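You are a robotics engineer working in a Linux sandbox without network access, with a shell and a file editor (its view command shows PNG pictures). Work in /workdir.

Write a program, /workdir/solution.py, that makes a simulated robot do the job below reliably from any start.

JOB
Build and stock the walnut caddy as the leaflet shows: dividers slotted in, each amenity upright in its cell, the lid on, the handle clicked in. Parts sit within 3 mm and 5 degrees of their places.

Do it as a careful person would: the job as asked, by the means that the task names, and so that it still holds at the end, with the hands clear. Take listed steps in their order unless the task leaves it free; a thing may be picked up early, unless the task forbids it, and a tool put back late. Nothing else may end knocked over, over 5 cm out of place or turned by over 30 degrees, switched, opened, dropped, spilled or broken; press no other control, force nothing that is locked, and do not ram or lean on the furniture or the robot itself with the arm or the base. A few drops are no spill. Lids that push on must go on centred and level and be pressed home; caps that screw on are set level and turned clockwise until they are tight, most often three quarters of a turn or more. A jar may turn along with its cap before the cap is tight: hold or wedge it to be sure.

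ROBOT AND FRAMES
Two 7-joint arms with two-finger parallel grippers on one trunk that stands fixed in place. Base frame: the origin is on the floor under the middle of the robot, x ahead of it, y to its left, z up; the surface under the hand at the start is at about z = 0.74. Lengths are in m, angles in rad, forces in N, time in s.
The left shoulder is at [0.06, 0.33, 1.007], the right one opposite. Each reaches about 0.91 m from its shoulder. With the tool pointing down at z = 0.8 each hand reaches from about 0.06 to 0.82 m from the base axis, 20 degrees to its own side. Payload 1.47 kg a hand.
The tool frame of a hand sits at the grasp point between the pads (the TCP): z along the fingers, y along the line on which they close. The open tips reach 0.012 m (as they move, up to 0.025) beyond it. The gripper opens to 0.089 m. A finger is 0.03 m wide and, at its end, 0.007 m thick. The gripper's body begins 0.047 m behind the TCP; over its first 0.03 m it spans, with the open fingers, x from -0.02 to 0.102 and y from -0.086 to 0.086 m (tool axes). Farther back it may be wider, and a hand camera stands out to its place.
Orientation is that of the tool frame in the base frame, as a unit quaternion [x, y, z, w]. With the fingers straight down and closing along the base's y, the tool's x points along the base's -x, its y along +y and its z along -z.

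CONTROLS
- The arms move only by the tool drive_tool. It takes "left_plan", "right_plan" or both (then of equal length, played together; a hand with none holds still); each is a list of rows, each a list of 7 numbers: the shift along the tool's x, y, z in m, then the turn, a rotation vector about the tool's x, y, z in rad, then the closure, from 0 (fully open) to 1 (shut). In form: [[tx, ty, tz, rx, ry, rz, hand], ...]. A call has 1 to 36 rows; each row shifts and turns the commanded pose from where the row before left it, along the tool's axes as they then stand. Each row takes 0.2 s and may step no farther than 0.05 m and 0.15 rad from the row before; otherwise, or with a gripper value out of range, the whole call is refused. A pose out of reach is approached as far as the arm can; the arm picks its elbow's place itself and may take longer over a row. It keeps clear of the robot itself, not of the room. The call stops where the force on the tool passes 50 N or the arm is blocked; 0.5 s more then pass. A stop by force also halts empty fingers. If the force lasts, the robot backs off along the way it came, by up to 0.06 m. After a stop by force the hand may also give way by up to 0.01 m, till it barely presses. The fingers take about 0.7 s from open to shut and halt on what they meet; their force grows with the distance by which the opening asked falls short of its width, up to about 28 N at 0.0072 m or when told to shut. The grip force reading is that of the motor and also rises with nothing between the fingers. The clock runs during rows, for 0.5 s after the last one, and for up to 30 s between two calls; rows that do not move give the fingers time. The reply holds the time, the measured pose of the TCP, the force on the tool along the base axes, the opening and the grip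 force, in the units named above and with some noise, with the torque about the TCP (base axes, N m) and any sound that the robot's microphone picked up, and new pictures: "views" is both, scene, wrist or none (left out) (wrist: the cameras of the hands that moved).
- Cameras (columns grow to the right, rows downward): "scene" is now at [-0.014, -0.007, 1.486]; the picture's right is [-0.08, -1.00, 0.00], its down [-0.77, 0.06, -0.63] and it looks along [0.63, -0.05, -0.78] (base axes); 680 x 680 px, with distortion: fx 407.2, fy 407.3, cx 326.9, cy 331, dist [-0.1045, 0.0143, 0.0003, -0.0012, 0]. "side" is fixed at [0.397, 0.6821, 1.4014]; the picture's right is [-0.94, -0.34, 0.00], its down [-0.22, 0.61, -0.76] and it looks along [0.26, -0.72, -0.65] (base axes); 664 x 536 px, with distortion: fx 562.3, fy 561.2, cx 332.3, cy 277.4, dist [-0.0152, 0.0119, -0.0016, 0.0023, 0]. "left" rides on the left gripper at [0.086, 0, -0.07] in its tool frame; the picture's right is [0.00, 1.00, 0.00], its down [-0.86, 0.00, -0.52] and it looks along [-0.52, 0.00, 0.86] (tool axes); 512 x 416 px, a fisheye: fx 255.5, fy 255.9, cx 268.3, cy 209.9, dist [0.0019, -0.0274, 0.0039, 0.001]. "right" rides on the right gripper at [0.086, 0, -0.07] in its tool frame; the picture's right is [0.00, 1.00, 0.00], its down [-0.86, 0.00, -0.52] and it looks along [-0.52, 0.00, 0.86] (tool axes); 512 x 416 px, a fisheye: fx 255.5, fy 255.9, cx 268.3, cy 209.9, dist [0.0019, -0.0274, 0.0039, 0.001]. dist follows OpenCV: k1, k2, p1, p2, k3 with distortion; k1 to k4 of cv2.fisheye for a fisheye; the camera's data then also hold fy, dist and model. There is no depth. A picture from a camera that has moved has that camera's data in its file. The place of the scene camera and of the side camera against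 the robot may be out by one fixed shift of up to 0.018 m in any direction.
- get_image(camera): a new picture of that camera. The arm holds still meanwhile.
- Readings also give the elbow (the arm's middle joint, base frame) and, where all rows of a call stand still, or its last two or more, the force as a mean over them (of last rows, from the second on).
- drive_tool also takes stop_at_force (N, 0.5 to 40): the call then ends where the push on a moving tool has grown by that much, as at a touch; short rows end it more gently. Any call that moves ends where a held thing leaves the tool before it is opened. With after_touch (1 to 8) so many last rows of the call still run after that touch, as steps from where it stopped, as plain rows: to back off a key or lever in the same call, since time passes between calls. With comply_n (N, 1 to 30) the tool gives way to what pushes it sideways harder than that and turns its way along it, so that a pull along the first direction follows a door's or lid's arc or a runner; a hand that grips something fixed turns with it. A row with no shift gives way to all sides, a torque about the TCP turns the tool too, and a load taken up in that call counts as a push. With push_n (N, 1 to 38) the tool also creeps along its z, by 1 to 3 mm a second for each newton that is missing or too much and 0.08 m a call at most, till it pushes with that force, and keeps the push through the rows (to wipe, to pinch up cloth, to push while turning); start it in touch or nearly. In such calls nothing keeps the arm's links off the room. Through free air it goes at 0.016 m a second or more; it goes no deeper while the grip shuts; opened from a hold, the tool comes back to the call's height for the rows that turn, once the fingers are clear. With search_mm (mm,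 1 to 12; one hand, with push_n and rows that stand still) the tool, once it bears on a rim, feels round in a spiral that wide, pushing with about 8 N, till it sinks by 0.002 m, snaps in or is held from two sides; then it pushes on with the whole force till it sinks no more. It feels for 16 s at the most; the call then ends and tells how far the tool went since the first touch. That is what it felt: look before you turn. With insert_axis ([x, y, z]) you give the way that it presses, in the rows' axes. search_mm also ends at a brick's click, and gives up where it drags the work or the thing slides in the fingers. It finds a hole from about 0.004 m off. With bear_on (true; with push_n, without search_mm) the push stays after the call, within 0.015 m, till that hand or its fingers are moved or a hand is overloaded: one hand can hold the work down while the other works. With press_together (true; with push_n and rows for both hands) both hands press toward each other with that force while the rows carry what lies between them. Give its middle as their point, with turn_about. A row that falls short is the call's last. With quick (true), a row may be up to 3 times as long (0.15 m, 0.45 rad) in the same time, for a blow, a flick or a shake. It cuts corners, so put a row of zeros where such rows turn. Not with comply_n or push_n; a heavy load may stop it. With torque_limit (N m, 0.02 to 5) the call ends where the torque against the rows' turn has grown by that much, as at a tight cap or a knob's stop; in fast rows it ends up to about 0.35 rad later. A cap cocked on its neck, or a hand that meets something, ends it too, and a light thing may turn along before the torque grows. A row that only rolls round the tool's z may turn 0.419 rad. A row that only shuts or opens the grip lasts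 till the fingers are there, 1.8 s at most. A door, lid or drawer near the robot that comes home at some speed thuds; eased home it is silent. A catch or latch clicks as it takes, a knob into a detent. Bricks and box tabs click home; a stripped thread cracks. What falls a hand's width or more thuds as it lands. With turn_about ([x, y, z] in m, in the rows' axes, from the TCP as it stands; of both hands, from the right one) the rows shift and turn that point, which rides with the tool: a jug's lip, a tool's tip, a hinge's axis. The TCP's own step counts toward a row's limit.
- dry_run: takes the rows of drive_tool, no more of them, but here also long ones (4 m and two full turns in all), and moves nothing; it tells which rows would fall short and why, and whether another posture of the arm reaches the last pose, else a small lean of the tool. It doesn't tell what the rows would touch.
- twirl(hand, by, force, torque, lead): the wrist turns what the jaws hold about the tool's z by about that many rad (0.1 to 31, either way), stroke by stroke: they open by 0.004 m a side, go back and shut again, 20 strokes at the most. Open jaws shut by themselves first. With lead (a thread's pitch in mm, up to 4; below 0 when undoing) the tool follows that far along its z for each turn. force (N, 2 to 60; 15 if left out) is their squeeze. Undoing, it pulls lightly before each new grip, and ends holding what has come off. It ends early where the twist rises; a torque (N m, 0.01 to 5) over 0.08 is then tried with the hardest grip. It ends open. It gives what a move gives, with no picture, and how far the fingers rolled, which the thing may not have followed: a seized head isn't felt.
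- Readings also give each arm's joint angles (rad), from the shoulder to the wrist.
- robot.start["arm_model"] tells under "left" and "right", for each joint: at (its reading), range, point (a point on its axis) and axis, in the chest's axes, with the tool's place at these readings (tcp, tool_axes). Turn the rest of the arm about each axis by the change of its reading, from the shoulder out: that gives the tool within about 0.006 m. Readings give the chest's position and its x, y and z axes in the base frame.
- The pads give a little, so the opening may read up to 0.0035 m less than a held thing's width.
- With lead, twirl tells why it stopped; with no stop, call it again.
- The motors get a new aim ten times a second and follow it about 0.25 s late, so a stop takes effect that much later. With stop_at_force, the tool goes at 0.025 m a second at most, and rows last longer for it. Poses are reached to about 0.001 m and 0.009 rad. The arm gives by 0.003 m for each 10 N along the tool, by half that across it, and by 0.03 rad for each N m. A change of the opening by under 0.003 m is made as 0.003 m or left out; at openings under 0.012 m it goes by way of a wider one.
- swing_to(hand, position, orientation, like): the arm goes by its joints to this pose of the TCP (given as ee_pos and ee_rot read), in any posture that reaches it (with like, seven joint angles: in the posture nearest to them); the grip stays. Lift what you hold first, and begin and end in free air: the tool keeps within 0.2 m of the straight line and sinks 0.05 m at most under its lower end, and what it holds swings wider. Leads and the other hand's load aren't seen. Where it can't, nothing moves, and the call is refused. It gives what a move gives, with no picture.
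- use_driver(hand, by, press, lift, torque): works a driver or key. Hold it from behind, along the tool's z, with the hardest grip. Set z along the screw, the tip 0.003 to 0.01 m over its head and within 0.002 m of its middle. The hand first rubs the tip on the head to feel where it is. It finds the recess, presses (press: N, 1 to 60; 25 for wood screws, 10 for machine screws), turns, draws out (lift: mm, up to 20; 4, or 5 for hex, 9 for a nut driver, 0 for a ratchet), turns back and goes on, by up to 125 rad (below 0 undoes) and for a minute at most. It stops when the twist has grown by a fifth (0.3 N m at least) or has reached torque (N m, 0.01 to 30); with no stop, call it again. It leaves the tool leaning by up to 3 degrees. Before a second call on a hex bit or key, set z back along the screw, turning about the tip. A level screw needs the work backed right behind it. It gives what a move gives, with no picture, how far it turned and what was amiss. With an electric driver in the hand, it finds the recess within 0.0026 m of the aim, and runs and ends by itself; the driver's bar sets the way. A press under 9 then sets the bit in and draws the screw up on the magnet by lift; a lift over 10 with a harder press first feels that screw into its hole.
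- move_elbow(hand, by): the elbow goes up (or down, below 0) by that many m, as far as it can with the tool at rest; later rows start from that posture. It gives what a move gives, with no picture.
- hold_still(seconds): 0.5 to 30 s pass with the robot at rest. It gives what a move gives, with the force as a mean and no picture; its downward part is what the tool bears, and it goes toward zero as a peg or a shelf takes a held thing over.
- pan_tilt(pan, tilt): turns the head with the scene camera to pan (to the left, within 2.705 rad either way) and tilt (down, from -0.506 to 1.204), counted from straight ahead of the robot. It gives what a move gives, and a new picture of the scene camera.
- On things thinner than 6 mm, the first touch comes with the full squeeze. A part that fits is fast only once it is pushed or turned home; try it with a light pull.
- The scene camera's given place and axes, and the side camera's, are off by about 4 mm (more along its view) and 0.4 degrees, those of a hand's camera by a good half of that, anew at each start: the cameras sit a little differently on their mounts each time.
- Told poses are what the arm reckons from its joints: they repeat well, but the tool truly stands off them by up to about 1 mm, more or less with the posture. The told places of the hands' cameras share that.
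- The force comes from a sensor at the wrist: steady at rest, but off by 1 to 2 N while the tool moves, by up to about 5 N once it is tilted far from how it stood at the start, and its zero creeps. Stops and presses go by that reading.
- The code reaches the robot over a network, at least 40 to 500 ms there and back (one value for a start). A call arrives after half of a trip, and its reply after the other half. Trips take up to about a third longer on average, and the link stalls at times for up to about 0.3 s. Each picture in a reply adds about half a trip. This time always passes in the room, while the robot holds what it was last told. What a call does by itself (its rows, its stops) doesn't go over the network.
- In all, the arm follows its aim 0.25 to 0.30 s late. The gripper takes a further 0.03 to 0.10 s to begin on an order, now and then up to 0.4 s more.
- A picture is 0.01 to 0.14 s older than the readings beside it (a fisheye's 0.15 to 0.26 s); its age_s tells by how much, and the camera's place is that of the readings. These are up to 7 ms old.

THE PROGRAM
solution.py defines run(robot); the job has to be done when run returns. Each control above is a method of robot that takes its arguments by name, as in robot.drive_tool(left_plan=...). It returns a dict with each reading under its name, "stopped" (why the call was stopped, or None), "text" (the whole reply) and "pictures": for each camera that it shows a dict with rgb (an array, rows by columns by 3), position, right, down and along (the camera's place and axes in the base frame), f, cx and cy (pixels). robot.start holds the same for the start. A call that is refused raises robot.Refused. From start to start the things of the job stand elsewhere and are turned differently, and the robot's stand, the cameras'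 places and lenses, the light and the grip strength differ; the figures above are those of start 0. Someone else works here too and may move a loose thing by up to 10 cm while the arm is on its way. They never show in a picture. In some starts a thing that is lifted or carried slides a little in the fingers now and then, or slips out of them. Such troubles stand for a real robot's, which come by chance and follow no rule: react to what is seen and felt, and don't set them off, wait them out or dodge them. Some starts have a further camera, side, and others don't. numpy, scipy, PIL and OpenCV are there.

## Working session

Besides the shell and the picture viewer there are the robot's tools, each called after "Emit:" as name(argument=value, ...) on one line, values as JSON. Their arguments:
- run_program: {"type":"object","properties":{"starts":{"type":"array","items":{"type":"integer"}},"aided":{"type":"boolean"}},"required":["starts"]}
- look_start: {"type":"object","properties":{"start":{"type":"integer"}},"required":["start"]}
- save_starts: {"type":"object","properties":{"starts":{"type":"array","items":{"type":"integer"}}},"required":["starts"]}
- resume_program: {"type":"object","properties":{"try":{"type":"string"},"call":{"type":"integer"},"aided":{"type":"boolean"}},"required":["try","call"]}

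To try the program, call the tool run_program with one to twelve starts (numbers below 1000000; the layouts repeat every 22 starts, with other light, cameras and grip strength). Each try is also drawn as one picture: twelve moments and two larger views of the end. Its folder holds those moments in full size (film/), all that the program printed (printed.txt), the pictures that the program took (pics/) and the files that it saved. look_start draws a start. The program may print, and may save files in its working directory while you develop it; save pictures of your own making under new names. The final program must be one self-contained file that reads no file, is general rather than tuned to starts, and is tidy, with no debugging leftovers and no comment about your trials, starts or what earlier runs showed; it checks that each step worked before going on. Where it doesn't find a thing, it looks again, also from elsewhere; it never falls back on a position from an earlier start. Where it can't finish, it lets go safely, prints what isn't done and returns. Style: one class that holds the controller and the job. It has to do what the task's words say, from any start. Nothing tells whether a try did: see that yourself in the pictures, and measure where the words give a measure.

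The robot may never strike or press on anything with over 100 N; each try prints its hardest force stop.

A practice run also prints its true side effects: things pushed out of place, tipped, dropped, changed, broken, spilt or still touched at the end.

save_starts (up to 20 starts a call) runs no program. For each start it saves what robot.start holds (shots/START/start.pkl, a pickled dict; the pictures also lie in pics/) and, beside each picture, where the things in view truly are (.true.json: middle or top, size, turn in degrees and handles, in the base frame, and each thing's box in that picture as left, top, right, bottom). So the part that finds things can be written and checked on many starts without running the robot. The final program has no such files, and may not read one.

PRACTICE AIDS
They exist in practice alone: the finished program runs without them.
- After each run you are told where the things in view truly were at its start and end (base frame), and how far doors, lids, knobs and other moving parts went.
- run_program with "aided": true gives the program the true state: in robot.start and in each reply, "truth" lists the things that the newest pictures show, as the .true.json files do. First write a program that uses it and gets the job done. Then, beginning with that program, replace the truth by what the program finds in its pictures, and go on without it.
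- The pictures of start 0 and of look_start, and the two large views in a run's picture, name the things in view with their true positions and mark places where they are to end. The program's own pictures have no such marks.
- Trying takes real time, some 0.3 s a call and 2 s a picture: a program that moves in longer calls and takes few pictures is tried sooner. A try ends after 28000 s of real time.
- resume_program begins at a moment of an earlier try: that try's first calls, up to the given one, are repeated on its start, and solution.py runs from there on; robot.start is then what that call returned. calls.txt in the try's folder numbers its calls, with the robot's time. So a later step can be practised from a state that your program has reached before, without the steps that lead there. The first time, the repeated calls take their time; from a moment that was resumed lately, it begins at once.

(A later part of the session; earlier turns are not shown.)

```bash
cd /workdir && cat src/20_shapes.py
```

```text
# ---------------------------------------------------------------- solids (made in mm, kept in m)

def box(centre, half, colour="table"):
    return Record(frame=pose(np.array(centre) * MM), half=np.array(half) * MM,
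                  round=False, colour=colour)


def rod(start, end, radius, colour="table"):
    start, end = np.array(start) * MM, np.array(end) * MM
    axis = unit(end - start)
    side = unit(np.cross(Y if abs(axis[1]) < 0.9 else X, axis))
    frame = pose((start + end) / 2, np.column_stack([side, np.cross(axis, side), axis]))
    half = np.array([radius * MM, radius * MM, np.linalg.norm(end - start) / 2])
    return Record(frame=frame, half=half, round=True, colour=colour)


def drum(radius, low, high, colour):
    return rod((0, 0, low), (0, 0, high), radius, colour)


def placed(solids, frame):
    return [Record(**{**vars(solid), "frame": frame @ solid.frame}) for solid in solids]


def line(start, end, step=3.0):
    """Points along a straight edge, each followed by the edge's direction."""
    start, end = np.array(start, float), np.array(end, float)
    count = max(6, int(np.linalg.norm(end - start) / step))
    points = start + (np.arange(count)[:, None] + 0.5) / count * (end - start)
    return np.hstack([points * MM, np.tile(unit(end - start), (count, 1))])


def ring(radius, height, centre=(0, 0)):
    angle = np.linspace(0, 2 * np.pi, int(2.5 * radius) + 8, endpoint=False)
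    out = np.column_stack([np.cos(angle), np.sin(angle), 0 * angle])
    return np.hstack([(out * radius + [*centre, height]) * MM, np.cross(Z, out)])


def rectangle(a, b, height, step=3.0):
    corners = [(a, b, height), (-a, b, height), (-a, -b, height), (a, -b, height)]
    return np.vstack([line(corners[k - 1], corners[k], step) for k in range(4)])


def block_edges(a, b, height):
    uprights = [line((x, y, 0), (x, y, height)) for x in (-a, a) for y in (-b, b)]
    return [rectangle(a, b, 0), rectangle(a, b, height), *uprights]


def surface(solid, step):
    """Points spread over a solid's surface."""
    counts = np.ceil(2 * solid.half / step).astype(int) + 1
    cube = lattice(*(np.linspace(-1, 1, n) for n in counts))
    cube = cube[np.abs(cube).max(1) > 0.999]
    if solid.round:
        cube[:, :2] = unit(cube[:, :2]) * np.abs(cube[:, :2]).max(1, keepdims=True)
    return apply(solid.frame, cube * solid.half)


def make_hold(width, height, lean=0, depth=0, shift=0, roll=0, cost=0.0, rough=False):
    """The tool in a shape's frame, closing along its y, with the tips this deep past a point.

    In a rough hold the tips feel for the ground, and the thing may turn between them.
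    """
    point = np.array([shift, 0, height]) * MM
    frame = turned(tool(point, 0, lean * DEG), X * roll * DEG, point)
    frame = shifted(frame, frame[:3, 2] * (depth * MM - fingertip(width * MM)))
    return Record(width=width * MM, tool=frame, cost=cost, rough=rough)


def top_holds(width, height):
    return [make_hold(width, height, lean) for lean in (0, 10, -10, 20, -20, 30, -30)]


def side_holds(width, high, middle, low):
    """Holds for a thing that lies or is upside down: to stand it up, to move it or to lay it down."""
    holds = [make_hold(width, 11, lean, cost=0.5) for lean in (160, 180, 200)]
    for height, leans in ((high, (35, 45, 55, 70)), (middle, (90, 110, 130)), (low, (110, 125, 135, 145))):
        for lean, side in product(leans, (-1, 1)):
            slant = abs(90 - lean) * DEG
            depth = min(11, (13.5 - 15 * np.sin(slant)) / np.cos(slant))
            holds.append(make_hold(width, height, side * lean, depth, cost=0.5))
    return holds


def squeeze_holds(shape, frame):
    """Holds straight from above on a divider that has fallen over: on all of it, or on its upper half."""
    roll = np.arctan2(frame[2, 1], frame[2, 2])
    sine, cosine = abs(np.sin(roll)), abs(np.cos(roll))
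    spans = [(15, short) for short in (-5, 1, 2.5, 2.5 + 12 * cosine ** 2)]
    spans += [(half, short) for half in (10, 7) for short in (1, 2.5) if cosine > 0.35]
    holds = []
    for (half, short), lean, shift, side in product(spans, (0, 12, -12, 25, -25),
                                                    spread(0.75, 0.25) * shape.half[0] / MM, (-1, 1)):
        height = 15 + (15 - half) * np.sign(frame[2, 2])
        bottom = (half * cosine + 2 * sine - 15 * np.sin(abs(lean) * DEG)) / np.cos(lean * DEG)
        cost = abs(shift) / 80 + abs(lean) / 25 + short / 5 + (15 - half) / 5
        holds.append(make_hold(2 * half * sine + 4 * cosine, height, lean, bottom - short, shift, side * roll / DEG,
                               cost, rough=True))
    return holds


def end_holds(shape):
    """Holds from all round on the very ends of a small thing, with the middle or a corner of the pads."""
    low, high, length = shape.solids[0], shape.solids[-1], 2 * shape.half[2] / MM
    holds = []
    for (solid, height), lean, aside in product(((low, 6), (high, length - 6)), range(-165, 181, 15), (0, -10, 10)):
        for shift in [0] if solid.round else [0, 11]:
            hold = make_hold(2 * solid.half[1] / MM, height, lean, 3, shift, cost=abs(aside) / 20)
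            hold.tool = hold.tool @ pose(X * aside * MM)
            parts = gripper(round(hold.width / MM))
            if clearance(apply(hold.tool, parts.cloud), shape.solids, parts.room) > -1.5 * MM:
                holds.append(hold)
    if length < 50:
        holds += [make_hold(length, length / 2, 0, depth, roll=90, cost=-depth / 10) for depth in (0, -6, -11.5)]
    return holds


def spare_holds(shape, frame):
    """Holds for a thing that has come to rest where its usual holds don't fit."""
    if shape.kind == "handle":
        return [make_hold(18 if abs(shift) < 50 else 7, 136, lean, depth, shift, side * roll,
                          (14 - depth + abs(shift) / 6) / 5, rough=True)
                for lean, depth, shift, roll, side in product((0, -20, 20), (14, 7, 4, 1.5), (0, -30, 30, -72, 72),
                                                              range(45, 136, 15), (-1, 1))]
    return squeeze_holds(shape, frame) if shape.kind == "divider" else end_holds(shape)


def relay_holds(width, height, shift, depths):
    """Holds on a long thing that lies flat, which leave its middle free for the other hand."""
    return [make_hold(width, height, 0, depth, along * shift, roll, cost=-depth / 5, rough=True)
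            for depth in depths for along in (-1, 1) for roll in (-90, 90)]


def make_marks(points, normals, level):
    """Points that show detail on one half of a shape only, and the contrast that tells them from plain."""
    return Record(points=points * MM, normals=np.broadcast_to(normals, points.shape), level=level)


def print_marks(height):
    points = lattice(spread(11, 1), spread(11, 1), [height])
    return make_marks(points[np.hypot(points[:, 0], points[:, 1]) < 11], Z, 0.0095)


def make_shape(kind, solids, edges, holds=(), symmetry=24, tilts=(0,), marks=None, relays=(), core=None):
    """tilts: at which it may come to rest; core: the point that a search goes by."""
    cloud = np.vstack([surface(solid, 5 * MM) for solid in solids])
    low, high = cloud.min(0), cloud.max(0)
    middle = (high + low) / 2
    return Record(kind=kind, solids=solids, edges=np.vstack(edges), cloud=cloud, holds=holds, symmetry=symmetry,
                  tilts=tilts, marks=marks, relays=relays, half=(high - low) / 2, middle=middle,
                  core=middle if core is None else core)


def bottle_shape(colour):
    solids = [drum(17, 0, 11, colour), drum(17, 11, 47, "label"), drum(17, 47, 63, colour),
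              drum(14, 63, 70, colour), drum(10.7, 70, 92, colour)]
    edges = [ring(16, 0), ring(17, 11), ring(17, 47), ring(10.3, 92)]
    return make_shape("bottle", solids, edges, top_holds(21.4, 77) + side_holds(34, 46, 33, 14), 24, (0, 90, 180))


def carton_shape(colour):
    return make_shape("carton", [box((0, 0, 33), (18, 18, 33), colour)], block_edges(18, 18, 66),
                      top_holds(36, 55) + side_holds(36, 42, 33, 22), 4, (0, 90, 180), print_marks(66))


def pot_shape(colour):
    solids = [drum(17.7, 0, 34, colour), drum(19, 34, 46, colour)]
    return make_shape("pot", solids, [ring(17.2, 0), ring(18.7, 46)],
                      top_holds(38, 35) + side_holds(38, 27, 32, 17), 24, (0, 90, 180), print_marks(46))


def jar_shape(colour):
    mouth = make_marks(np.vstack([ring(radius, 44)[:, :3] / MM for radius in (14, 15)]), Z, 0.028)
    return make_shape("jar", [drum(19, 0, 44, colour)], [ring(18.7, 0), ring(18.8, 44), ring(16, 44)],
                      top_holds(38, 34) + side_holds(38, 24, 22, 18), 24, (0, 90, 180), mouth)


def lid_shape():
    solids = [drum(15, 0, 5, "wood"), drum(18.5, 5, 12, "wood"), drum(6.8, 12, 27, "wood")]
    holds = [make_hold(15, 14 + 15 * np.sin(abs(lean) * DEG), lean) for lean in (0, 10, -10, 20, -20)]
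    holds += [make_hold(37, 8.5, side * lean, 4, cost=1.0) for lean in (75, 90, 105, 130, 155) for side in (-1, 1)]
    return make_shape("lid", solids, [ring(18.3, 5), ring(18.3, 12), ring(6.6, 27)], holds, 24, (0, 55, 128, 180))


def divider_shape(length, slots, slot_height):
    solids = [box((0, 0, 15), (length / 2, 2, 15), "wood")]
    holds = [make_hold(4, 13, lean, shift=shift, cost=abs(shift) / 30)
             for lean in (0, 15, -15, 28, -28, 38, -38) for shift in (0, 26, -26)]
    points = lattice(np.add.outer(slots, spread(4, 1)).ravel(), (-2, 2), slot_height + spread(3, 1))
    return make_shape("divider", solids, block_edges(length / 2, 2, 30), holds, 2, (0, 45, 90, 135),
                      make_marks(points, unit(points * Y), 0.02), relay_holds(30, 15, 50, (8, 1, -0.5)))


def handle_shape():
    solids = []
    for side in (-1, 1):
        bends = [(side * (98.5 + 20 * np.cos(a)), 0, 116 + 20 * np.sin(a))
                 for a in np.linspace(0, np.pi / 2, 4)]
        points = [(side * 118.5, 0, 0), *bends, (side * 50, 0, 136)]
        solids += [rod(a, b, 3.5, "brass") for a, b in zip(points, points[1:])]
    solids.append(rod((-50, 0, 136), (50, 0, 136), 9, "walnut"))
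    ends = [line((x, -3, 145), (x, 3, 145)) for x in (-50, 50)]
    holds = [make_hold(18, 136, lean, 16, roll=roll)
             for lean in (0, 15, -15) for roll in (0, 12, -12, 22, -22, 32, -32)]
    return make_shape("handle", solids, ends, holds, 2, (0, 30, -30, 55, -55, 75, -75, 88, -88),
                      relays=relay_holds(18, 136, 44, (14, 7, 5)), core=Z * 0.136)


def tray_shape():
    solids = [box((0, 0, 5), (85, 111, 5), "walnut")]
    edges = [rectangle(85, 111, 40), rectangle(76, 102, 40)]
    for side in (-1, 1):
        solids += [box((side * 80.5, 0, 25), (4.5, 111, 15), "walnut"),
                   box((0, side * 106.5, 25), (76, 4.5, 15), "walnut"),
                   rod((0, side * 118.5, 4), (0, side * 118.5, 40), 7.5, "brass")]
    return make_shape("tray", solids, edges)


def leaflet_shape():
    """A card that leans back over its foot, from the middle of its fold."""
    lean = pose(rotation=turn(Y * 27 * DEG))
    solids = placed([box((1.5, 0, 152), (2.5, 211, 152), "paper")], lean) + [box((75, 0, 1), (75, 210, 1), "paper")]
    corners = apply(lean, [(0, -210, 0), (0, -210, 304), (0, 210, 304), (0, 210, 0)])
    return make_shape("leaflet", solids, [line(corners[k - 1], corners[k], 6) for k in range(4)])


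def alike(shape, frame):
    """The poses that a shape's symmetry makes the same as this one."""
    if shape.symmetry > 4:
        level = heading(frame[2, :3]) if abs(frame[2, 2]) < 0.99 else 0
        frame = frame @ pose(rotation=turn(Z * level))
    return [frame @ pose(rotation=turn(Z * 2 * np.pi * k / shape.symmetry)) for k in range(shape.symmetry)]


def misfit(shape, frame, goal):
    """How far a shape's middle is from where it would be at a goal, and by what angle it is off."""
    offset = np.linalg.norm(apply(frame, shape.middle) - apply(goal, shape.middle))
    if shape.symmetry > 4:
        return offset, np.arccos(np.clip(frame[:3, 2] @ goal[:3, 2], -1, 1))
    return offset, min(np.linalg.norm(turn_between(frame, twin)) for twin in alike(shape, goal))


def is_long(shape):
    return shape.symmetry == 2


def tilt_of(frame):
    return np.arccos(np.clip(frame[2, 2], -1, 1))


def upended(shape, frame):
    return frame @ turned(np.eye(4), X * np.pi, shape.middle)


def resting(shape, tilt, yaw, slope=0.0):
    """The pose of a shape that rests on a level top with its core over the origin. Long ones tilt sideways."""
    rotation = turn(Z * yaw) @ turn(Y * slope) @ turn((X if is_long(shape) else Y) * tilt)
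    return pose(-(rotation @ shape.core) * [1, 1, 0] - Z * (shape.cloud @ rotation[2]).min(), rotation)


def resting_poses(shape, tilt, yaw):
    """The ways in which a shape can rest at a tilt in degrees that look different."""
    if is_long(shape):
        return [resting(shape, tilt * DEG, yaw, slope * DEG) for slope in (0, -10, 10)]
    if tilt % 180:
        yaws = np.arange(0, 180 if shape.marks else 360, 22.5)
    else:
        yaws = np.arange(0, 90, 18) if shape.kind == "carton" else [0]
    return [resting(shape, tilt * DEG, yaw * DEG) for yaw in yaws]


def section(shape, tilt):
    """At what height a level slice best shows a shape that rests at this tilt, and half the size of the cut."""
    if not is_long(shape):
        return 0.002 if shape.kind == "lid" else 0.016, shape.half[:2]
    frame = resting(shape, tilt * DEG, 0)
    near = shape.cloud[np.linalg.norm((shape.cloud - shape.core)[:, 1:], axis=1) < 0.016]
    return apply(frame, shape.core)[2], np.abs(apply(frame, near)[:, :2]).max(0)


def fingertip(gap):
    """How far the fingertips reach beyond the TCP at this opening."""
    return np.sqrt(0.055 ** 2 - (gap / 2 - 0.009) ** 2) - 0.030


@lru_cache(maxsize=None)
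def gripper(gap_mm):
    """The gripper's solids in the tool frame, and points on them with the room each one needs."""
    tip, inner = fingertip(gap_mm * MM) / MM, gap_mm / 2
    parts = [(box((0, 0, -53), (25, 52, 8)), 4), (box((0, 0, -106), (37, 52, 45)), 6),
             (box((68, 0, -77), (38, 18, 15)), 6), (box((-42, 0, -94), (13, 15, 19)), 6),
             (rod((0, 0, -290), (0, 0, -150), 46), 10)]
    for side in (-1, 1):
        for top, bottom, wide, thick, room in ((40, 0, 30, 7.3, 0), (9, 4, 18, 10.5, 0), (40, 9, 18, 13.3, 0),
                                               (50, 40, 30, 24, 2), (60, 50, 30, 36, 3), (80, 60, 30, 47, 4)):
            centre = (0, side * (inner + thick / 2), tip - (top + bottom) / 2)
            parts.append((box(centre, (wide / 2, thick / 2, (top - bottom) / 2)), room))
    clouds = [surface(solid, (4 + 1.5 * room) * MM) for solid, room in parts]
    rooms = [np.full(len(cloud), room * MM) for cloud, (_, room) in zip(clouds, parts)]
    return Record(solids=[solid for solid, _ in parts], cloud=np.vstack(clouds),
                  room=np.concatenate(rooms))


def distance(points, solid):
    local = np.abs((points - solid.frame[:3, 3]) @ solid.frame[:3, :3])
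    if solid.round:
        local[:, 0], local[:, 1] = np.hypot(local[:, 0], local[:, 1]), 0
    over = local - solid.half
    return np.linalg.norm(np.maximum(over, 0), axis=1) + np.minimum(over.max(1), 0)


def clearance(points, solids, room=0.0, enough=0.03):
    """Least distance from points to solids; more than enough is not told apart."""
    room = np.broadcast_to(room, len(points))
    low, high = points.min(0), points.max(0)
    least = enough
    for solid in solids:
        reach = np.abs(solid.frame[:3, :3]) @ solid.half + max(least, 0) + 0.01
        centre = solid.frame[:3, 3]
        if (centre + reach > low).all() and (centre - reach < high).all():
            near = np.flatnonzero(points[:, 2] < centre[2] + reach[2])
            near = near[(np.abs(points[near] - centre) < reach).all(1)]
            if len(near):
                least = min(least, (distance(points[near], solid) - room[near]).min())
    return least


def cast(eye, rays, solids, grow=0.0):
    """Distance along each ray to the first solid that it meets, and that solid's index."""
    depth, which = np.full(len(rays), np.inf), np.full(len(rays), -1)
    for index, solid in enumerate(solids):
        half, offset = solid.half + grow, solid.frame[:3, 3] - eye
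        spare = offset @ offset - half @ half
        near = np.flatnonzero(rays @ offset > (np.sqrt(spare) if spare > 0 else -9))
        if not len(near):
            continue
        origin, way = -offset @ solid.frame[:3, :3], rays[near] @ solid.frame[:3, :3] + 1e-9
        middle, span = -origin / way, half / np.abs(way)
        if solid.round:
            flat = way[:, 0] ** 2 + way[:, 1] ** 2
            closest = -(way[:, :2] @ origin[:2]) / flat
            chord = closest ** 2 - (origin[:2] @ origin[:2] - half[0] ** 2) / flat
            middle[:, :2] = closest[:, None]
            span[:, :2] = (np.sign(chord) * np.sqrt(np.abs(chord)))[:, None]
        enter, leave = (middle - span).max(1), (middle + span).min(1)
        hit = (enter < leave) & (enter > 0) & (enter < depth[near])
        depth[near[hit]], which[near[hit]] = enter[hit], index
    return depth, which


def workbench():
    """Table, mat and walls, about the place where the tray stands at first."""
    return ([box((12, 0, -62), (400, 900, 50)), box((52, -22, -30), (162, 339, 30))],
            [box((462, 0, 400), (50, 900, 600)), box((0, -800, 400), (900, 50, 600))])


def holder(shape):
    """What a divider or the handle stands in at first."""
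    reach, half = (118.5, (11, 4, 17.5)) if shape.kind == "handle" else (shape.half[0] / MM - 22, (6, 4, 4.5))
    return [box((x, y, half[2]), half, "wood") for x in (-reach, reach) for y in (-6.5, 6.5)]
```

```bash
cd /workdir && cat src/30_vision.py
```

```text
# ---------------------------------------------------------------- pictures

COARSE = 3
TONE_GRID = (np.sinh(np.linspace(-3, 3, 71)) / 9, np.sinh(np.linspace(-3.4, 2.6, 71)) / 9,
             np.linspace(-2.2, 0.8, 21))


@lru_cache(maxsize=None)
def pixel_rays(lens, height, width):
    """Rays of every third pixel in the camera's axes, and which of them the lens shows."""
    fx, fy, cx, cy, *bend = lens
    pixels = lattice(np.arange(1.0, height + 1, COARSE), np.arange(1.0, width + 1, COARSE))
    flat = (pixels[:, ::-1] - [cx, cy]) / [fx, fy]
    angles = np.linspace(0, 1.4, 200)
    radius = np.linalg.norm(flat, axis=1)
    angle = np.interp(radius, angles * np.polyval([*bend[::-1], 1], angles ** 2), angles)
    rays = np.column_stack([unit(flat) * np.sin(angle)[:, None], np.cos(angle)])
    shown = (radius < 1.03) & (pixels > 4).all(1) & (pixels < [height - 5, width - 5]).all(1)
    return rays, shown, (-(-height // COARSE), -(-width // COARSE))


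def make_view(hand, picture, tool_pose, gap):
    axes = np.column_stack([picture["right"], picture["down"], picture["along"]])
    told = pose(picture["position"], Rotation.from_matrix(axes).as_matrix())
    lens = (picture["f"], picture["fy"], picture["cx"], picture["cy"], *picture["dist"])
    image = cv2.GaussianBlur(np.asarray(picture["rgb"], np.float32), (0, 0), 0.6)
    return Record(hand=hand, image=image, lens=lens, told=told, frame=told, tool=tool_pose, gap=gap)


def project(view, points):
    fx, fy, cx, cy, *bend = view.lens
    local = (points - view.frame[:3, 3]) @ view.frame[:3, :3]
    radius = np.hypot(local[..., 0], local[..., 1]) + 1e-9
    angle = np.arctan2(radius, local[..., 2]).clip(max=1.6)
    scale = angle * np.polyval([*bend[::-1], 1], angle ** 2) / radius
    return local[..., :2] * scale[..., None] * [fx, fy] + [cx, cy]


def lookup(image, pixels, scale=1):
    cells = (pixels + 0.5) / scale
    return image[cells[..., 1].clip(0, image.shape[0] - 1).astype(int),
                 cells[..., 0].clip(0, image.shape[1] - 1).astype(int)]


def sample(image, pixels):
    pixels = pixels.astype(np.float32)
    return cv2.remap(image, pixels[..., 0], pixels[..., 1], cv2.INTER_LINEAR,
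                     borderMode=cv2.BORDER_REPLICATE)


def colour_numbers(solids):
    return np.array([list(COLOURS).index(solid.colour) for solid in solids] + [0])


def screen(view, solids):
    """Notes in the view how far its rays run till they meet the gripper or these solids, and what colour."""
    rays, shown, shape = pixel_rays(view.lens, *view.image.shape[:2])
    eye, rays = view.frame[:3, 3], rays @ view.frame[:3, :3].T
    parts = gripper(round(view.gap / MM)).solids
    own = cast(eye, rays, placed(parts[:1] + parts[5:], view.tool), 1.2 * MM)[0]
    depth, which = cast(eye, rays, solids)
    depth = np.where(shown, np.minimum(own, depth + 4 * MM), 0)
    view.depth = ndimage.minimum_filter(depth.reshape(shape), 3)
    view.behind = colour_numbers(solids)[which].reshape(shape)


def unblocked(view, points, pixels):
    return np.linalg.norm(points - view.frame[:3, 3], axis=-1) < lookup(view.depth, pixels, COARSE)


def tones(image):
    """Red and blue against green, and brightness, all as logarithms."""
    logs = np.log(image + 4)
    return np.stack([logs[..., 0] - logs[..., 1], logs[..., 2] - logs[..., 1], logs.mean(-1)], -1)


def table_tone(views, height):
    """The table's colour in this camera: the commonest tint where the table should show."""
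    points = lattice(np.arange(0.22, 0.8, 0.01), spread(0.6, 0.01), [height])
    found = []
    for view in views:
        screen(view, [])
        pixels = project(view, points)
        found.append(lookup(cv2.blur(view.image, (5, 5)), pixels)[unblocked(view, points, pixels)])
    found = np.vstack(found)
    tints = tones(found)[:, :2]
    alike = np.linalg.norm(tints[::len(tints) // 200 + 1, None] - tints, axis=2) < 0.025
    return np.median(found[alike[alike.sum(1).argmax()]], axis=0)


def balanced(view, table):
    image = cv2.GaussianBlur(view.image, (0, 0), 0.7) * np.float32(120 / table)
    return tones(image) - np.float32([0, 0, np.log(124)])


@lru_cache(maxsize=None)
def palette():
    """How often each colour shows as each cell of a grid of tones; the last row stands for anything else."""
    cells = 100 * lattice(*TONE_GRID)
    density = np.zeros((len(COLOURS), len(cells)))
    for row, clusters in zip(density, COLOURS.values()):
        for share, *middle, a, b, c, ab, ac, bc in clusters:
            scatter = np.array([[1, ab, ac], [ab, 1, bc], [ac, bc, 1]]) * np.outer([a, b, c], [a, b, c])
            scatter += np.diag([1.0, 1.0, 100.0])
            square = ((cells - middle) @ np.linalg.inv(scatter) * (cells - middle)).sum(1)
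            row += share * (1 + square / 5) ** -4 / np.sqrt(np.linalg.det(scatter))
    return np.float32(np.vstack([density, 0.15 * density.sum(0) + 1e-7]))


def likeness(view, colours, pixels):
    """How likely pixels are to show these colours rather than what is known to be there, or another."""
    cells = lookup(view.cells, pixels)
    own = palette()[colours, cells]
    return own / (0.85 * own + 2 * palette()[lookup(view.behind, pixels, COARSE), cells] + palette()[-1, cells])


def classify(view, table):
    tone = balanced(view, table)
    view.cells = np.ravel_multi_index(
        [np.searchsorted((axis[1:] + axis[:-1]) / 2, tone[..., k]) for k, axis in enumerate(TONE_GRID)],
        [len(axis) for axis in TONE_GRID])


# ---------------------------------------------------------------- finding shapes by colour

def silhouette(shape, frame, eye, count):
    """Points on the side of a shape that faces an eye and points just beside it, with their solids."""
    local = apply(invert(frame), eye)
    ahead = unit(shape.middle - local)
    across = unit(np.cross(ahead, X if abs(ahead[0]) < 0.8 else Y))
    basis = np.array([across, np.cross(ahead, across)])
    rays = shape.cloud - local
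    span = np.linalg.norm(shape.middle - local)
    flat = rays @ basis.T * (span / np.maximum(rays @ ahead, 0.3 * span))[:, None]
    low, high = flat.min(0) - 8 * MM, flat.max(0) + 8 * MM
    step = max(1.5 * MM, (high - low).max() / 90)
    grid = [np.arange(a, b, step) for a, b in zip(low, high)]
    rays = unit(lattice(*grid) @ basis + span * ahead)
    depth, which = cast(local, rays, shape.solids)
    empty = (which < 0).reshape(len(grid[0]), -1)
    apart, nearest = ndimage.distance_transform_edt(empty, return_indices=True)
    nearest, apart = np.ravel_multi_index(nearest, empty.shape).ravel(), apart.ravel() * step
    points = apply(frame, local + rays * depth[nearest, None].clip(max=9))
    groups = []
    for group in (apart == 0, (apart > 1.4 * MM) & (apart < 4.6 * MM + step)):
        group = np.random.default_rng(0).permutation(np.flatnonzero(group))[:count]
        groups.append((points[group], which[nearest[group]]))
    return groups


def agreement(views, thing, frame, offsets, count=120):
    """How well the colours in the views agree with a thing at this pose plus each offset."""
    colours = colour_numbers(thing.shape.solids)
    total, weight = np.zeros(len(offsets)), np.full(len(offsets), 0.25)
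    centres = apply(frame, thing.shape.middle) + offsets
    for view in views:
        if (lookup(view.depth, project(view, centres), COARSE) == 0).all():
            continue
        means, shares = [], []
        for points, which in silhouette(thing.shape, frame, view.frame[:3, 3], count):
            points = points + offsets[:, None]
            pixels = project(view, points)
            seen = unblocked(view, points, pixels)
            means.append((likeness(view, colours[which], pixels) * seen).sum(1) / (seen.sum(1) + 2))
            shares.append(seen.sum(1) / max(1, len(which)))
        total += shares[0] * (means[0] - 0.8 * means[1])
        weight += shares[0]
    return total / weight


def likely_spots(views, thing, half, centre):
    """Where a level slice round a centre has a patch of the thing's colours: (x, y, yaw), the likeliest first."""
    step = 3 * MM
    xs, ys = centre[0] + spread(0.33, step), centre[1] + spread(0.6, step)
    points = lattice(xs, ys, centre[2:])
    colours = dict.fromkeys(colour_numbers(thing.shape.solids)[:-1])
    total, weight = 0, 0.5
    for view in views:
        pixels = project(view, points)
        seen = unblocked(view, points, pixels)
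        value = sum(share * likeness(view, colour, pixels) for share, colour in zip((1, 0.6), colours))
        total, weight = total + seen * value, weight + seen
    layer = np.float32(total / weight).reshape(len(xs), len(ys))
    yaws = [0.0] if half[0] < 0.05 else spread(np.pi / 2, 3 * DEG)[1:]
    axis = spread(np.hypot(*half) + 0.015, step)
    scores = []
    for yaw in yaws:
        over = np.abs(lattice(axis, axis) @ turn(Z * yaw)[:2, :2]) - half
        over = over.max(1) if len(yaws) > 1 else np.linalg.norm(over + half, axis=1) - half[0]
        inside, beside = over < 0, (over > 4 * MM) & (over < 0.014)
        kernel = inside / inside.sum() - 0.8 * beside / beside.sum()
        scores.append(cv2.filter2D(layer, -1, np.float32(kernel).reshape(len(axis), -1)))
    best = np.max(scores, 0)
    rows, columns = np.nonzero((best == ndimage.maximum_filter(best, 11)) & (best > 0.05))
    order = np.argsort(-best[rows, columns])[:5]
    return [(xs[i], ys[j], yaws[np.argmax([s[i, j] for s in scores])])
            for i, j in zip(rows[order], columns[order])]


def best_views(views, point, count=4):
    """The nearest views in which nothing hides a point."""
    points = point + lattice(*[spread(0.015, 0.015)] * 2, [0.01])
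    merits = [unblocked(view, points, project(view, points)).mean() ** 2
              / np.linalg.norm(point - view.frame[:3, 3]) for view in views]
    return [views[k] for k in np.argsort(merits)[::-1][:count]]


def climb(views, thing, frame, step, angle, shifts=(X, Y), turns=(Z,)):
    """Shifts and turns a thing, along and about these axes, to where the colours agree best."""
    for _ in range(12):
        offsets = lattice(*[spread(2 * step, step)] * len(shifts)) @ shifts
        centre = apply(frame, thing.shape.middle)
        trials = [frame] + [turned(frame, axis * a, centre) for axis in turns for a in (-angle, angle)]
        scores = np.array([agreement(views, thing, trial, offsets, 150) for trial in trials])
        trial, offset = np.unravel_index(scores.argmax(), scores.shape)
        frame = shifted(trials[trial], offsets[offset])
        if scores.max() < scores[0].max() + 0.01:
            step, angle = step / 2, angle / 2
        if step < 0.6 * MM:
            break
    return frame, scores.max()


# ---------------------------------------------------------------- fitting shapes to edges

def outline(shape, frame, eye):
    """The edges and side lines of a shape that an eye sees: points and directions."""
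    local = apply(invert(frame), eye)
    edges = [shape.edges]
    for solid in shape.solids:
        if solid.round and solid.half[2] > 3.6 * MM:
            radius, half = solid.half[0] / MM, solid.half[2] / MM - 1
            seen = apply(invert(solid.frame), local) / MM
            opening = np.arccos(min(1.0, radius / np.hypot(seen[0], seen[1])))
            for angle in heading(seen) + np.array([-opening, opening]):
                x, y = radius * np.cos(angle), radius * np.sin(angle)
                side = line((x, y, -half), (x, y, half))
                edges.append(np.hstack([apply(solid.frame, side[:, :3]), side[:, 3:] @ solid.frame[:3, :3].T]))
    edges = np.vstack(edges)
    rays = edges[:, :3] - local
    edges = edges[cast(local, unit(rays), shape.solids, -1.1 * MM)[0] > np.linalg.norm(rays, axis=1)]
    return apply(frame, edges[:, :3]), edges[:, 3:] @ frame[:3, :3].T


def edge_offsets(view, pixels, normals, reach):
    """Offset along each normal to the likeliest edge within reach, and whether there is one."""
    steps = np.arange(-reach - 1.5, reach + 1.6, 0.5)
    tangents = normals[:, ::-1] * [1, -1]
    track = pixels[:, None] + steps[:, None] * normals[:, None]
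    profile = sum(sample(view.image, track + k * tangents[:, None]) for k in (-1.2, 0, 1.2)) / 3
    slope = np.linalg.norm(profile[:, 2:] - profile[:, :-2], axis=2)
    peak = (slope[:, 1:-1] >= slope[:, :-2]) & (slope[:, 1:-1] > slope[:, 2:]) & (slope[:, 1:-1] > 3)
    merit = peak * np.sqrt(slope[:, 1:-1]) * np.exp(-0.5 * (steps[2:-2] / reach) ** 2)
    best, rows = merit.argmax(1), np.arange(len(pixels))
    before, at, after = (slope[rows, best + k] for k in range(3))
    offsets = steps[best + 2] + 0.25 * (before - after) / np.minimum(before - 2 * at + after, -1e-6)
    return offsets, merit.max(1) > 0


def edge_evidence(view, shape, frame, reach):
    """Outline points, how their pixels move across the edge with them, and how far they should."""
    points, directions = outline(shape, frame, view.frame[:3, 3])
    pixels = project(view, points)
    keep = unblocked(view, points, pixels)
    points, directions, pixels = points[keep], directions[keep], pixels[keep]
    if not len(points):
        return points, points, np.zeros(0), np.zeros(0, bool)
    rates = (project(view, points[:, None] + 1e-5 * np.eye(3)) - pixels[:, None]) / 1e-5
    normals = unit(np.einsum("ni,nij->nj", directions, rates))[:, ::-1] * [1, -1]
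    return (points, np.einsum("nij,nj->ni", rates, normals), *edge_offsets(view, pixels, normals, reach))


def fit_edges(views, shape, frame, slack, axes=np.eye(3), reaches=(4, 3, 2, 1.5), mount=None):
    """Moves a shape onto the edges in the views.

    slack holds how far it may shift along and turn about the axes. With mount, the camera's error
    on its hand is fitted too. Gives the pose, the share of the outline that lies on edges, and
    that error.
    """
    mount_slack = [4 * MM] * 3 + [0.008] * 3 if mount is not None else [1e-7] * 6
    wobble = [0.3 * MM if len(views) > 1 else 1e-7] * (3 * len(views))
    prior = np.diag(np.array([*slack, *mount_slack, *wobble]) ** -2.0)
    state, start, centre = np.zeros(len(prior)), frame, apply(frame, shape.middle)
    if mount is not None:
        state[6:12] = mount
    for reach in reaches:
        rows, wanted, count = [], [], 0
        for k, view in enumerate(views):
            own = slice(12 + 3 * k, 15 + 3 * k)
            points, rates, offsets, found = edge_evidence(view, shape, shifted(frame, state[own]), reach)
            row = np.zeros((len(points), len(state)))
            row[:, :3], row[:, 3:6] = rates @ axes, np.cross(points - centre, rates) @ axes
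            row[:, 6:9] = -rates @ view.frame[:3, :3]
            row[:, 9:12] = -np.cross(points - view.frame[:3, 3], rates) @ view.frame[:3, :3]
            row[:, own] = rates
            rows.append(row[found])
            wanted.append(offsets[found])
            count += len(points)
        rows, wanted, step = np.vstack(rows), np.concatenate(wanted), 0 * state
        for _ in range(8):
            weights = 1 / (1 + ((rows @ step - wanted) / max(0.35, 0.2 * reach)) ** 2)
            step = np.linalg.solve(rows.T @ (rows * weights[:, None]) + prior,
                                   rows.T @ (weights * wanted) - prior @ state)
        state = state + step
        frame = shifted(turned(start, axes @ state[3:6], centre), axes @ state[:3])
        if mount is not None:
            for view in views:
                view.frame = view.told @ pose(state[6:9], turn(state[9:12]))
    support = (np.abs(rows @ step - wanted) < 0.8).sum() / (count + 20)
    return frame, support, state[6:12]


def merit(views, thing, frame, support):
    """How well the pictures bear out a pose: about 1.2 when they do, under 0.6 when they don't."""
    return agreement(views, thing, frame, np.zeros((1, 3)), 400)[0] + 0.6 * support


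def is_round_upright(shape, frame):
    return shape.symmetry > 4 and abs(frame[2, 2]) > 0.99


def settle(views, thing, frame):
    """Fits a thing to the edges that stays at its height and tilt. Gives its pose and merit."""
    lean, rise = 0.003 if abs(frame[2, 2]) > 0.99 else 0.02, MM if len(views) > 1 else 0.05 * MM
    slack = [4 * MM, 4 * MM, rise, lean, lean, 1e-5 if is_round_upright(thing.shape, frame) else 0.1]
    frame, support, _ = fit_edges(views, thing.shape, frame, slack)
    return frame, merit(views, thing, frame, support)


def refine(views, thing, frame):
    """Like settle, for a thing that may be some way off."""
    turns = [] if is_round_upright(thing.shape, frame) else [Z]
    angle = 1.5 * DEG if is_long(thing.shape) else 8 * DEG
    return settle(views, thing, climb(views, thing, frame, 2 * MM, angle, turns=turns)[0])


def refine_freely(views, thing, frame):
    """Fits a thing that may lean on something. It has to fit clearly better to count as much."""
    half = thing.shape.half
    angles = np.minimum(0.25, 9 * MM / np.sqrt(half @ half - half ** 2))
    frame, _ = climb(views, thing, frame, 3 * MM, 1.0, np.eye(3), frame[:3, :3].T * angles[:, None])
    frame, support, _ = fit_edges(views, thing.shape, frame, [3 * MM] * 3 + [0.1] * 3)
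    return frame, merit(views, thing, frame, support) - 0.08


def contrast(views, shape, frame):
    """How clearly a shape's marks show at a pose: over 1 if they are there, None if they are out of sight.

    The jar's mark is the shade just inside its rim.
    """
    points, found = apply(frame, shape.marks.points), []
    for view in views:
        rays, pixels = view.frame[:3, 3] - points, project(view, points)
        facing = (unit(rays) @ frame[:3, :3] * shape.marks.normals).sum(1) > 0.65
        seen = facing & unblocked(view, points, pixels) & (np.linalg.norm(rays, axis=1) < 0.26)
        if seen.sum() > max(0.9 * facing.sum(), 0.4 * len(points)):
            logs = np.log(view.image.mean(2) + 4)
            shade = lookup(cv2.GaussianBlur(logs, (0, 0), 2.5) - cv2.GaussianBlur(logs, (0, 0), 1.0), pixels[seen])
            found.append(np.median(shade if shape.kind == "jar" else np.abs(shade)))
    return np.median(found) / shape.marks.level if found else None


def right_way_up(views, shape, frame):
    """This pose or the upended one, as the marks tell; None if they are out of sight in both."""
    own, other = (contrast(views, shape, trial) for trial in (frame, upended(shape, frame)))
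    log("   marks", own, other)
    if own is None and other is None:
        return None
    return upended(shape, frame) if (other or 1) > 1.12 * (own or 1) else frame
```

```bash
cd /workdir && cat src/50_class.py src/60_plan.py
```

```text
def first(results):
    return next(filter(None, results), None)


def other_hand(hand):
    return HANDS[hand == "left"]


class CaddyBuilder:
    """The controller of both arms and the job."""

    def __init__(self, robot):
        self.robot = robot
        self.reading = dict(robot.start)
        axes = Rotation.from_matrix(np.array(robot.start["chest axes"]).T).as_matrix()
        chest = pose(robot.start["chest position"], axes)
        self.arms = {hand: make_arm(robot.start["arm_model"][hand], chest) for hand in HANDS}
        self.aim = {hand: self.tool_pose(hand) for hand in HANDS}
        self.asked_gap = dict.fromkeys(HANDS, OPEN)
        self.mount = {hand: np.zeros(6) for hand in HANDS}
        self.table_colour = {}
        self.parked = set()
        self.snaps = 0
        self.station = None
        self.tops = [box((570, 0, TABLE_HEIGHT / MM - 50), (400, 900, 50))]
        self.fixtures = []

        self.tray = self.make_thing("tray", tray_shape())
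        long, short = divider_shape(209, (-52, 0, 52), 24), divider_shape(157, (-26, 26), 6)
        self.dividers = [self.make_thing("long divider", long, (x * PITCH, 0, FLOOR), 90) for x in (-0.5, 0.5)]
        self.dividers += [self.make_thing("short divider", short, (0, y * PITCH, FLOOR)) for y in (-1, 0, 1)]
        shapes = [bottle_shape] * 4 + [carton_shape] * 4 + [pot_shape] * 3 + [jar_shape]
        self.amenities = []
        for (row, column), shape in zip(product(range(3), range(4)), shapes):
            name, colour = ROWS[row][column]
            cell = ((1 - row) * PITCH, (1.5 - column) * PITCH, FLOOR)
            self.amenities.append(self.make_thing(name, shape(colour), cell))
        self.jar = self.amenities[-1]
        self.lid = self.make_thing("lid", lid_shape(), self.jar.place[:3, 3] + Z * LID_SEAT)
        self.handle = self.make_thing("handle", handle_shape(), (0, 0, HANDLE_SEAT), 90)
        self.leaflet = self.make_thing("leaflet", leaflet_shape())
        self.steps = [*self.dividers, *self.amenities[:8], self.jar, *self.amenities[8:11], self.lid, self.handle]
        self.things = [self.tray, self.leaflet, *self.steps]

    @staticmethod
    def make_thing(name, shape, position=(0, 0, 0), yaw=0):
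        """place: where it belongs on the tray; pose: where it was last; sure: that it is still there."""
        return Record(name=name, shape=shape, place=pose(position, turn(Z * yaw * DEG)), pose=None, sure=False,
                      hand=None, grip=None, width=None, done=False, tries=0, misses=0, setbacks=[])

    def lose(self, thing):
        """Gives up a thing's pose. It stays an obstacle, set down where it was, until it is found."""
        if thing.hand:
            thing.pose = at_height(thing.pose, min(thing.pose[2, 3], self.station[2, 3] + RIM))
        thing.sure, thing.hand, thing.done = False, None, False

    def solids(self, hand, without=None, doubtful=True):
        """Everything known that is in this hand's way, but for one thing and what it holds."""
        other = other_hand(hand)
        found = self.tops + self.fixtures
        for thing in self.things:
            if thing is not without and thing.pose is not None and thing.hand != hand and (thing.sure or doubtful):
                found += placed(thing.shape.solids, thing.pose)
        if self.load(other):
            links = forward(self.arms[other], self.joints(other))[1][0] / MM
            found += placed(gripper(round(self.gap(other) / MM)).solids, self.tool_pose(other))
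            found += [rod(links[3], links[5], 90), rod(links[5], links[6], 90)]
        return found

    # ------------------------------------------------------------ moving

    def tool_pose(self, hand):
        rotation = Rotation.from_quat(self.reading[hand + "_ee_rot"]).as_matrix()
        return pose(self.reading[hand + "_ee_pos"], rotation)

    def joints(self, hand):
        return np.array([self.reading[hand + "_joint angles"]])

    def gap(self, hand):
        return self.reading[hand + "_finger_gap"]

    def force(self, hand):
        return np.array(self.reading[hand + "_ft_force"])

    def torque(self, hand):
        return np.array(self.reading[hand + "_ft_torque"])

    def load(self, hand):
        return next((thing for thing in self.things if thing.hand == hand), None)

    def holds(self, hand):
        return self.gap(hand) > self.asked_gap[hand] + 1.5 * MM

    def play(self, hand, rows, **options):
        """Runs rows of a shift and a turn each. Tells whether they ran to their end."""
        closure = float(np.clip(1 - self.asked_gap[hand] / OPEN, 0, 1))
        rows = [[*map(float, row), closure] for row in rows]
        self.parked.discard(hand)
        load = self.load(hand)
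        for k in range(0, len(rows), 36):
            reply = self.robot.drive_tool(**{hand + "_plan": rows[k:k + 36]}, **options)
            self.reading.update(reply)
            self.snaps += "snap" in reply["text"]
            if load:
                load.pose = self.tool_pose(hand) @ load.grip
                if "left the tool" in (reply["stopped"] or "") or not self.holds(hand):
                    self.lose(load)
            if reply["stopped"] or "out of reach" in reply["text"] or (load and not load.hand):
                self.aim[hand] = self.tool_pose(hand)
                return False
        return True

    def drive(self, hand, path, step=0.04, angle=0.13, **options):
        """Takes the tool along straight ways through these poses and lets it come to rest."""
        poses = [self.aim[hand], *along([self.aim[hand], *path], step, angle)]
        moves = [invert(a) @ b for a, b in zip(poses, poses[1:])]
        rows = [[*move[:3, 3], *Rotation.from_matrix(move[:3, :3]).as_rotvec()] for move in moves]
        self.aim[hand] = path[-1]
        return self.play(hand, rows + [[0] * 6] * 2, **options)

    def feel_to(self, hand, goal, force, step=5 * MM):
        """Moves straight to a pose, ending at a touch. Tells whether it met nothing."""
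        return self.drive(hand, [goal], step=step, angle=0.03, stop_at_force=force)

    def set_gap(self, hand, gap):
        if abs(gap - self.asked_gap[hand]) > 0.5 * MM:
            self.asked_gap[hand] = gap
            self.play(hand, [[0] * 6] * 3)

    def swing(self, hand, goal, posture):
        try:
            self.reading.update(self.robot.swing_to(
                hand=hand, position=goal[:3, 3].tolist(), like=posture.tolist(),
                orientation=Rotation.from_matrix(goal[:3, :3]).as_quat().tolist()))
        except self.robot.Refused:
            return False
        self.parked.discard(hand)
        arrived = not self.reading["stopped"] and np.linalg.norm((self.tool_pose(hand) - goal)[:3, 3]) < 3 * MM
        self.aim[hand] = goal if arrived else self.tool_pose(hand)
        return arrived

    # ------------------------------------------------------------ planning ways

    @staticmethod
    def room(poses, gap, solids, load=None):
        """Least clearance of the gripper, and of points that ride with it, over some poses."""
        parts = gripper(round(gap / MM))
        cloud, room = parts.cloud, parts.room
        if load is not None:
            cloud, room = np.vstack([cloud, load]), np.concatenate([room, np.zeros(len(load))])
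        return clearance(np.vstack([apply(p, cloud) for p in poses]), solids, np.tile(room, len(poses)))

    def route(self, start, goal, gap, solids, load=None):
        """The lowest way from one tool pose to another that passes clear of everything."""
        for height in np.arange(min(start[2, 3], goal[2, 3]), PERCH_HEIGHT + 0.05, 0.012):
            ends = [at_height(end, max(height, end[2, 3])) for end in (start, goal)]
            if all(self.room([end], gap, solids, load) > 0.012 for end in ends) and \
                    self.room(along(ends, 0.02, 0.15), gap, solids, load) > 0.012:
                return [start, *ends, goal]
        return None

    def entry(self, hand, path, gap):
        """A way from a perch to the start of a path, and postures there that can follow both."""
        arm = self.arms[hand]
        if max(overreach(arm, p) for p in path) > 0:
            return None
        top = perch(arm, path[0])
        joints = postures(arm, top)
        if not len(joints) or ease(arm, joints, [top, *path]).max() < 0 \
                or self.room([top], OPEN, self.solids(hand)) < 0.027:
            return None
        way = self.route(top, path[0], gap, self.solids(hand))
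        if way is None:
            return None
        spare = ease(arm, joints, way + path[1:])
        order = np.argsort(0.04 * np.abs(joints - self.joints(hand)).sum(1) - spare)
        return Record(way=way, postures=joints[order[spare[order] > 0]]) if spare.max() > 0 else None

    def rise(self, hand):
        """Takes the hand up to a perch."""
        for _ in range(3):
            here = self.aim[hand]
            top = perch(self.arms[hand], here)
            if here[2, 3] > PERCH_HEIGHT - 0.035 and here[0, 3] < 0.63:
                return
            way = self.route(here, top, self.gap(hand), self.solids(hand)) or [at_height(here, PERCH_HEIGHT), top]
            self.drive(hand, way)

    def swing_is_clear(self, hand, posture):
        arm, joints = self.arms[hand], np.linspace(self.joints(hand)[0], posture, 25)
        links = link_room(arm, joints)
        return (links.min() >= min(0, links[0] - 0.05)
                and self.room(forward(arm, joints)[0], self.gap(hand), self.solids(hand)) > 0.025)

    def enter(self, hand, path, gap):
        """Brings the empty hand to the start of a path, in a posture that can follow all of it."""
        arm = self.arms[hand]
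        if not self.load(other_hand(hand)):
            self.park(other_hand(hand))
        way = self.route(self.aim[hand], path[0], max(gap, self.gap(hand)), self.solids(hand))
        if way is None or ease(arm, self.joints(hand), way + path[1:])[0] < 0.15:
            entry = self.entry(hand, path, gap)
            if entry is None:
                return False
            self.rise(hand)
            way = entry.way
            if not any(self.swing_is_clear(hand, p) and self.swing(hand, way[0], p) for p in entry.postures):
                return False
        self.asked_gap[hand] = gap
        return self.drive(hand, way[1:])

    def park(self, hand):
        """Takes the hand out to its own side. Where no swing is clear, it first goes straight that way."""
        arm = self.arms[hand]
        goal = overhead(arm, PARK[0], PARK[1] * side_of(arm))
        joints = postures(arm, goal)
        for _ in range(5):
            if hand in self.parked:
                return
            self.rise(hand)
            merit = ease(arm, joints, [goal, goal]) - 0.04 * np.abs(joints - self.joints(hand)).sum(1)
            if any(self.swing_is_clear(hand, p) and self.swing(hand, goal, p) for p in joints[np.argsort(-merit)]):
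                self.parked.add(hand)
            else:
                self.drive(hand, [shifted(self.aim[hand], unit((goal - self.aim[hand])[:3, 3]) * 0.08)])
        raise RuntimeError(f"the {hand} arm can't get clear")

    # ------------------------------------------------------------ planning transfers

    def options(self, thing, hands, holds, sources, targets):
        """Every hand, hold and pair of poses by which a thing might go, each with a first cost."""
        found = []
        for hand, hold in product(hands, holds):
            starts = [make_end(self.arms[hand], thing.shape, hold, *pair) for pair in sources]
            ends = [make_end(self.arms[hand], thing.shape, hold, *pair) for pair in targets if any(starts)]
            failed = [before for used, before in thing.setbacks if used == hand]
            for source in filter(None, starts):
                repeats = sum(np.abs(source.tool - before).max() < 0.3 for before in failed)
                cost = hold.cost + source.cost + 0.3 * len(failed) + repeats
                found += [Record(thing=thing, hand=hand, hold=hold, source=source, target=target,
                                 cost=cost + target.cost + 0.15 * abs(source.winding - target.winding))
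                          for target in ends if target and repeats < 3 and abs(source.winding - target.winding) < 2.9]
        return found

    def plan(self, thing, goals, purpose, holds=None, hands=HANDS):
        """The easiest transfer of a thing to one of these poses, or None.

        Its purpose is "home", "aside" or "relay", the last to hand the thing to the other hand.
        """
        shape, present = thing.shape, self.solids(hands[0], without=thing)
        later = self.solids(thing.hand or hands[0], without=thing)
        margin = np.interp(thing.tries, [3, 7], [0, -1.5]) * MM
        sources = [(frame, 0.0) for frame in alike(shape, thing.pose)]
        if shape.kind == "divider" and not holds:
            sources += [(frame @ pose(rotation=turn(X * a * DEG)), 1.0) for frame, _ in sources for a in (-4, 4)]
        targets = [(frame, 0.0) for goal in goals for frame in alike(shape, goal)]
        options = self.options(thing, hands, holds or shape.holds, sources, targets)
        queue = [(option.cost, k, False, option) for k, option in enumerate(options)]
        heapq.heapify(queue)
        tries = 0
        while queue and tries < 25:
            cost, k, measured, option = heapq.heappop(queue)
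            ends = ((option.source, present), (option.target, later))
            if measured:
                tries += 1
                if self.complete(option, present, later):
                    option.purpose = purpose
                    return option
            elif all(self.room_at(end, option.hold.width + SNUG, solids) > margin for end, solids in ends):
                cost += sum(2 * np.exp(-end.room / (2.5 * MM)) for end, _ in ends)
                heapq.heappush(queue, (cost, k, True, option))
        return None

    def room_at(self, end, gap, solids):
        """Clearance of the gripper on its way down to a hold."""
        if end.room is None:
            end.room = self.room([backed(end.tool, h) for h in (0, 0.02, 0.045)], gap, solids)
        return end.room

    def complete(self, option, present, later):
        """Adds the whole path and the opening to an option. Tells whether the arm can follow it."""
        arm, width = self.arms[option.hand], option.hold.width
        start, end = option.source.tool, option.target.tool
        way = self.route(start, end, width, later, apply(invert(option.hold.tool), option.thing.shape.cloud))
        if way is None:
            return False
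        descent = [backed(start, h) for h in (0, 0.02, 0.045)]
        option.gap = next((width + extra for extra in (0.022, 0.014)
                           if self.room(descent, width + extra, present) > min(5 * MM, option.source.room)),
                          width + SNUG)
        option.path = [hover(arm, start), *way, hover(arm, end)]
        return self.entry(option.hand, option.path, option.gap) is not None

    def free_poses(self, thing, tilt):
        """Poses at this tilt at clear places beside the mat, those that suit both arms first."""
        shape, solids = thing.shape, self.solids("left", without=thing)[1:]
        yaws = (90,) if is_long(shape) else range(90, 271, 30) if tilt % 180 else (0, 30, 60)[:12 // shape.symmetry]
        frames = [resting(shape, tilt * DEG, yaw * DEG) for yaw in yaws or (0,)]
        spots = lattice(np.arange(0.32, 0.6, 0.03), spread(0.45, 0.05), [self.station[2, 3] - MAT])
        rooms = np.array([clearance(apply(frames[0], shape.cloud[::5]) + spot, solids, enough=0.08) for spot in spots])
        order = np.argsort(np.abs(spots[:, 1]) + np.abs(spots[:, 0] - 0.38) - 6 * rooms)
        return [shifted(frame, spots[k]) for k in order[rooms[order] > 0.03][:3] for frame in frames]

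    def plan_detour(self, thing, awkward=False):
        """A transfer to a clear place from where the thing is easier to take: as nearly upright as can be."""
        shape = thing.shape
        holds = spare_holds(shape, thing.pose) if awkward or is_long(shape) else shape.holds
        tilts = {"divider": [np.clip(tilt_of(thing.pose) / DEG, 0, 155)], "handle": (88, -88)}.get(shape.kind, shape.tilts)
        return first(self.plan(thing, self.free_poses(thing, tilt), "aside", holds) for tilt in tilts)

    def plan_relay(self, thing):
        """A transfer of a long thing that lies flat to where the other hand can take it by its top."""
        for hand in sorted(HANDS, key=lambda h: np.linalg.norm(thing.pose[:3, 3] - shoulder(self.arms[h]))):
            side = side_of(self.arms[hand])
            meeting = pose((0.45, 0, 0.96), turn(X * side * 45 * DEG)) @ pose(-thing.shape.core)
            offered = Record(**{**vars(thing), "pose": meeting})
            plan = self.plan(thing, [meeting], "relay", thing.shape.relays, [hand])
            if plan and self.plan(offered, [self.goal(thing)], "home", hands=[other_hand(hand)]):
                return plan
        return None
```

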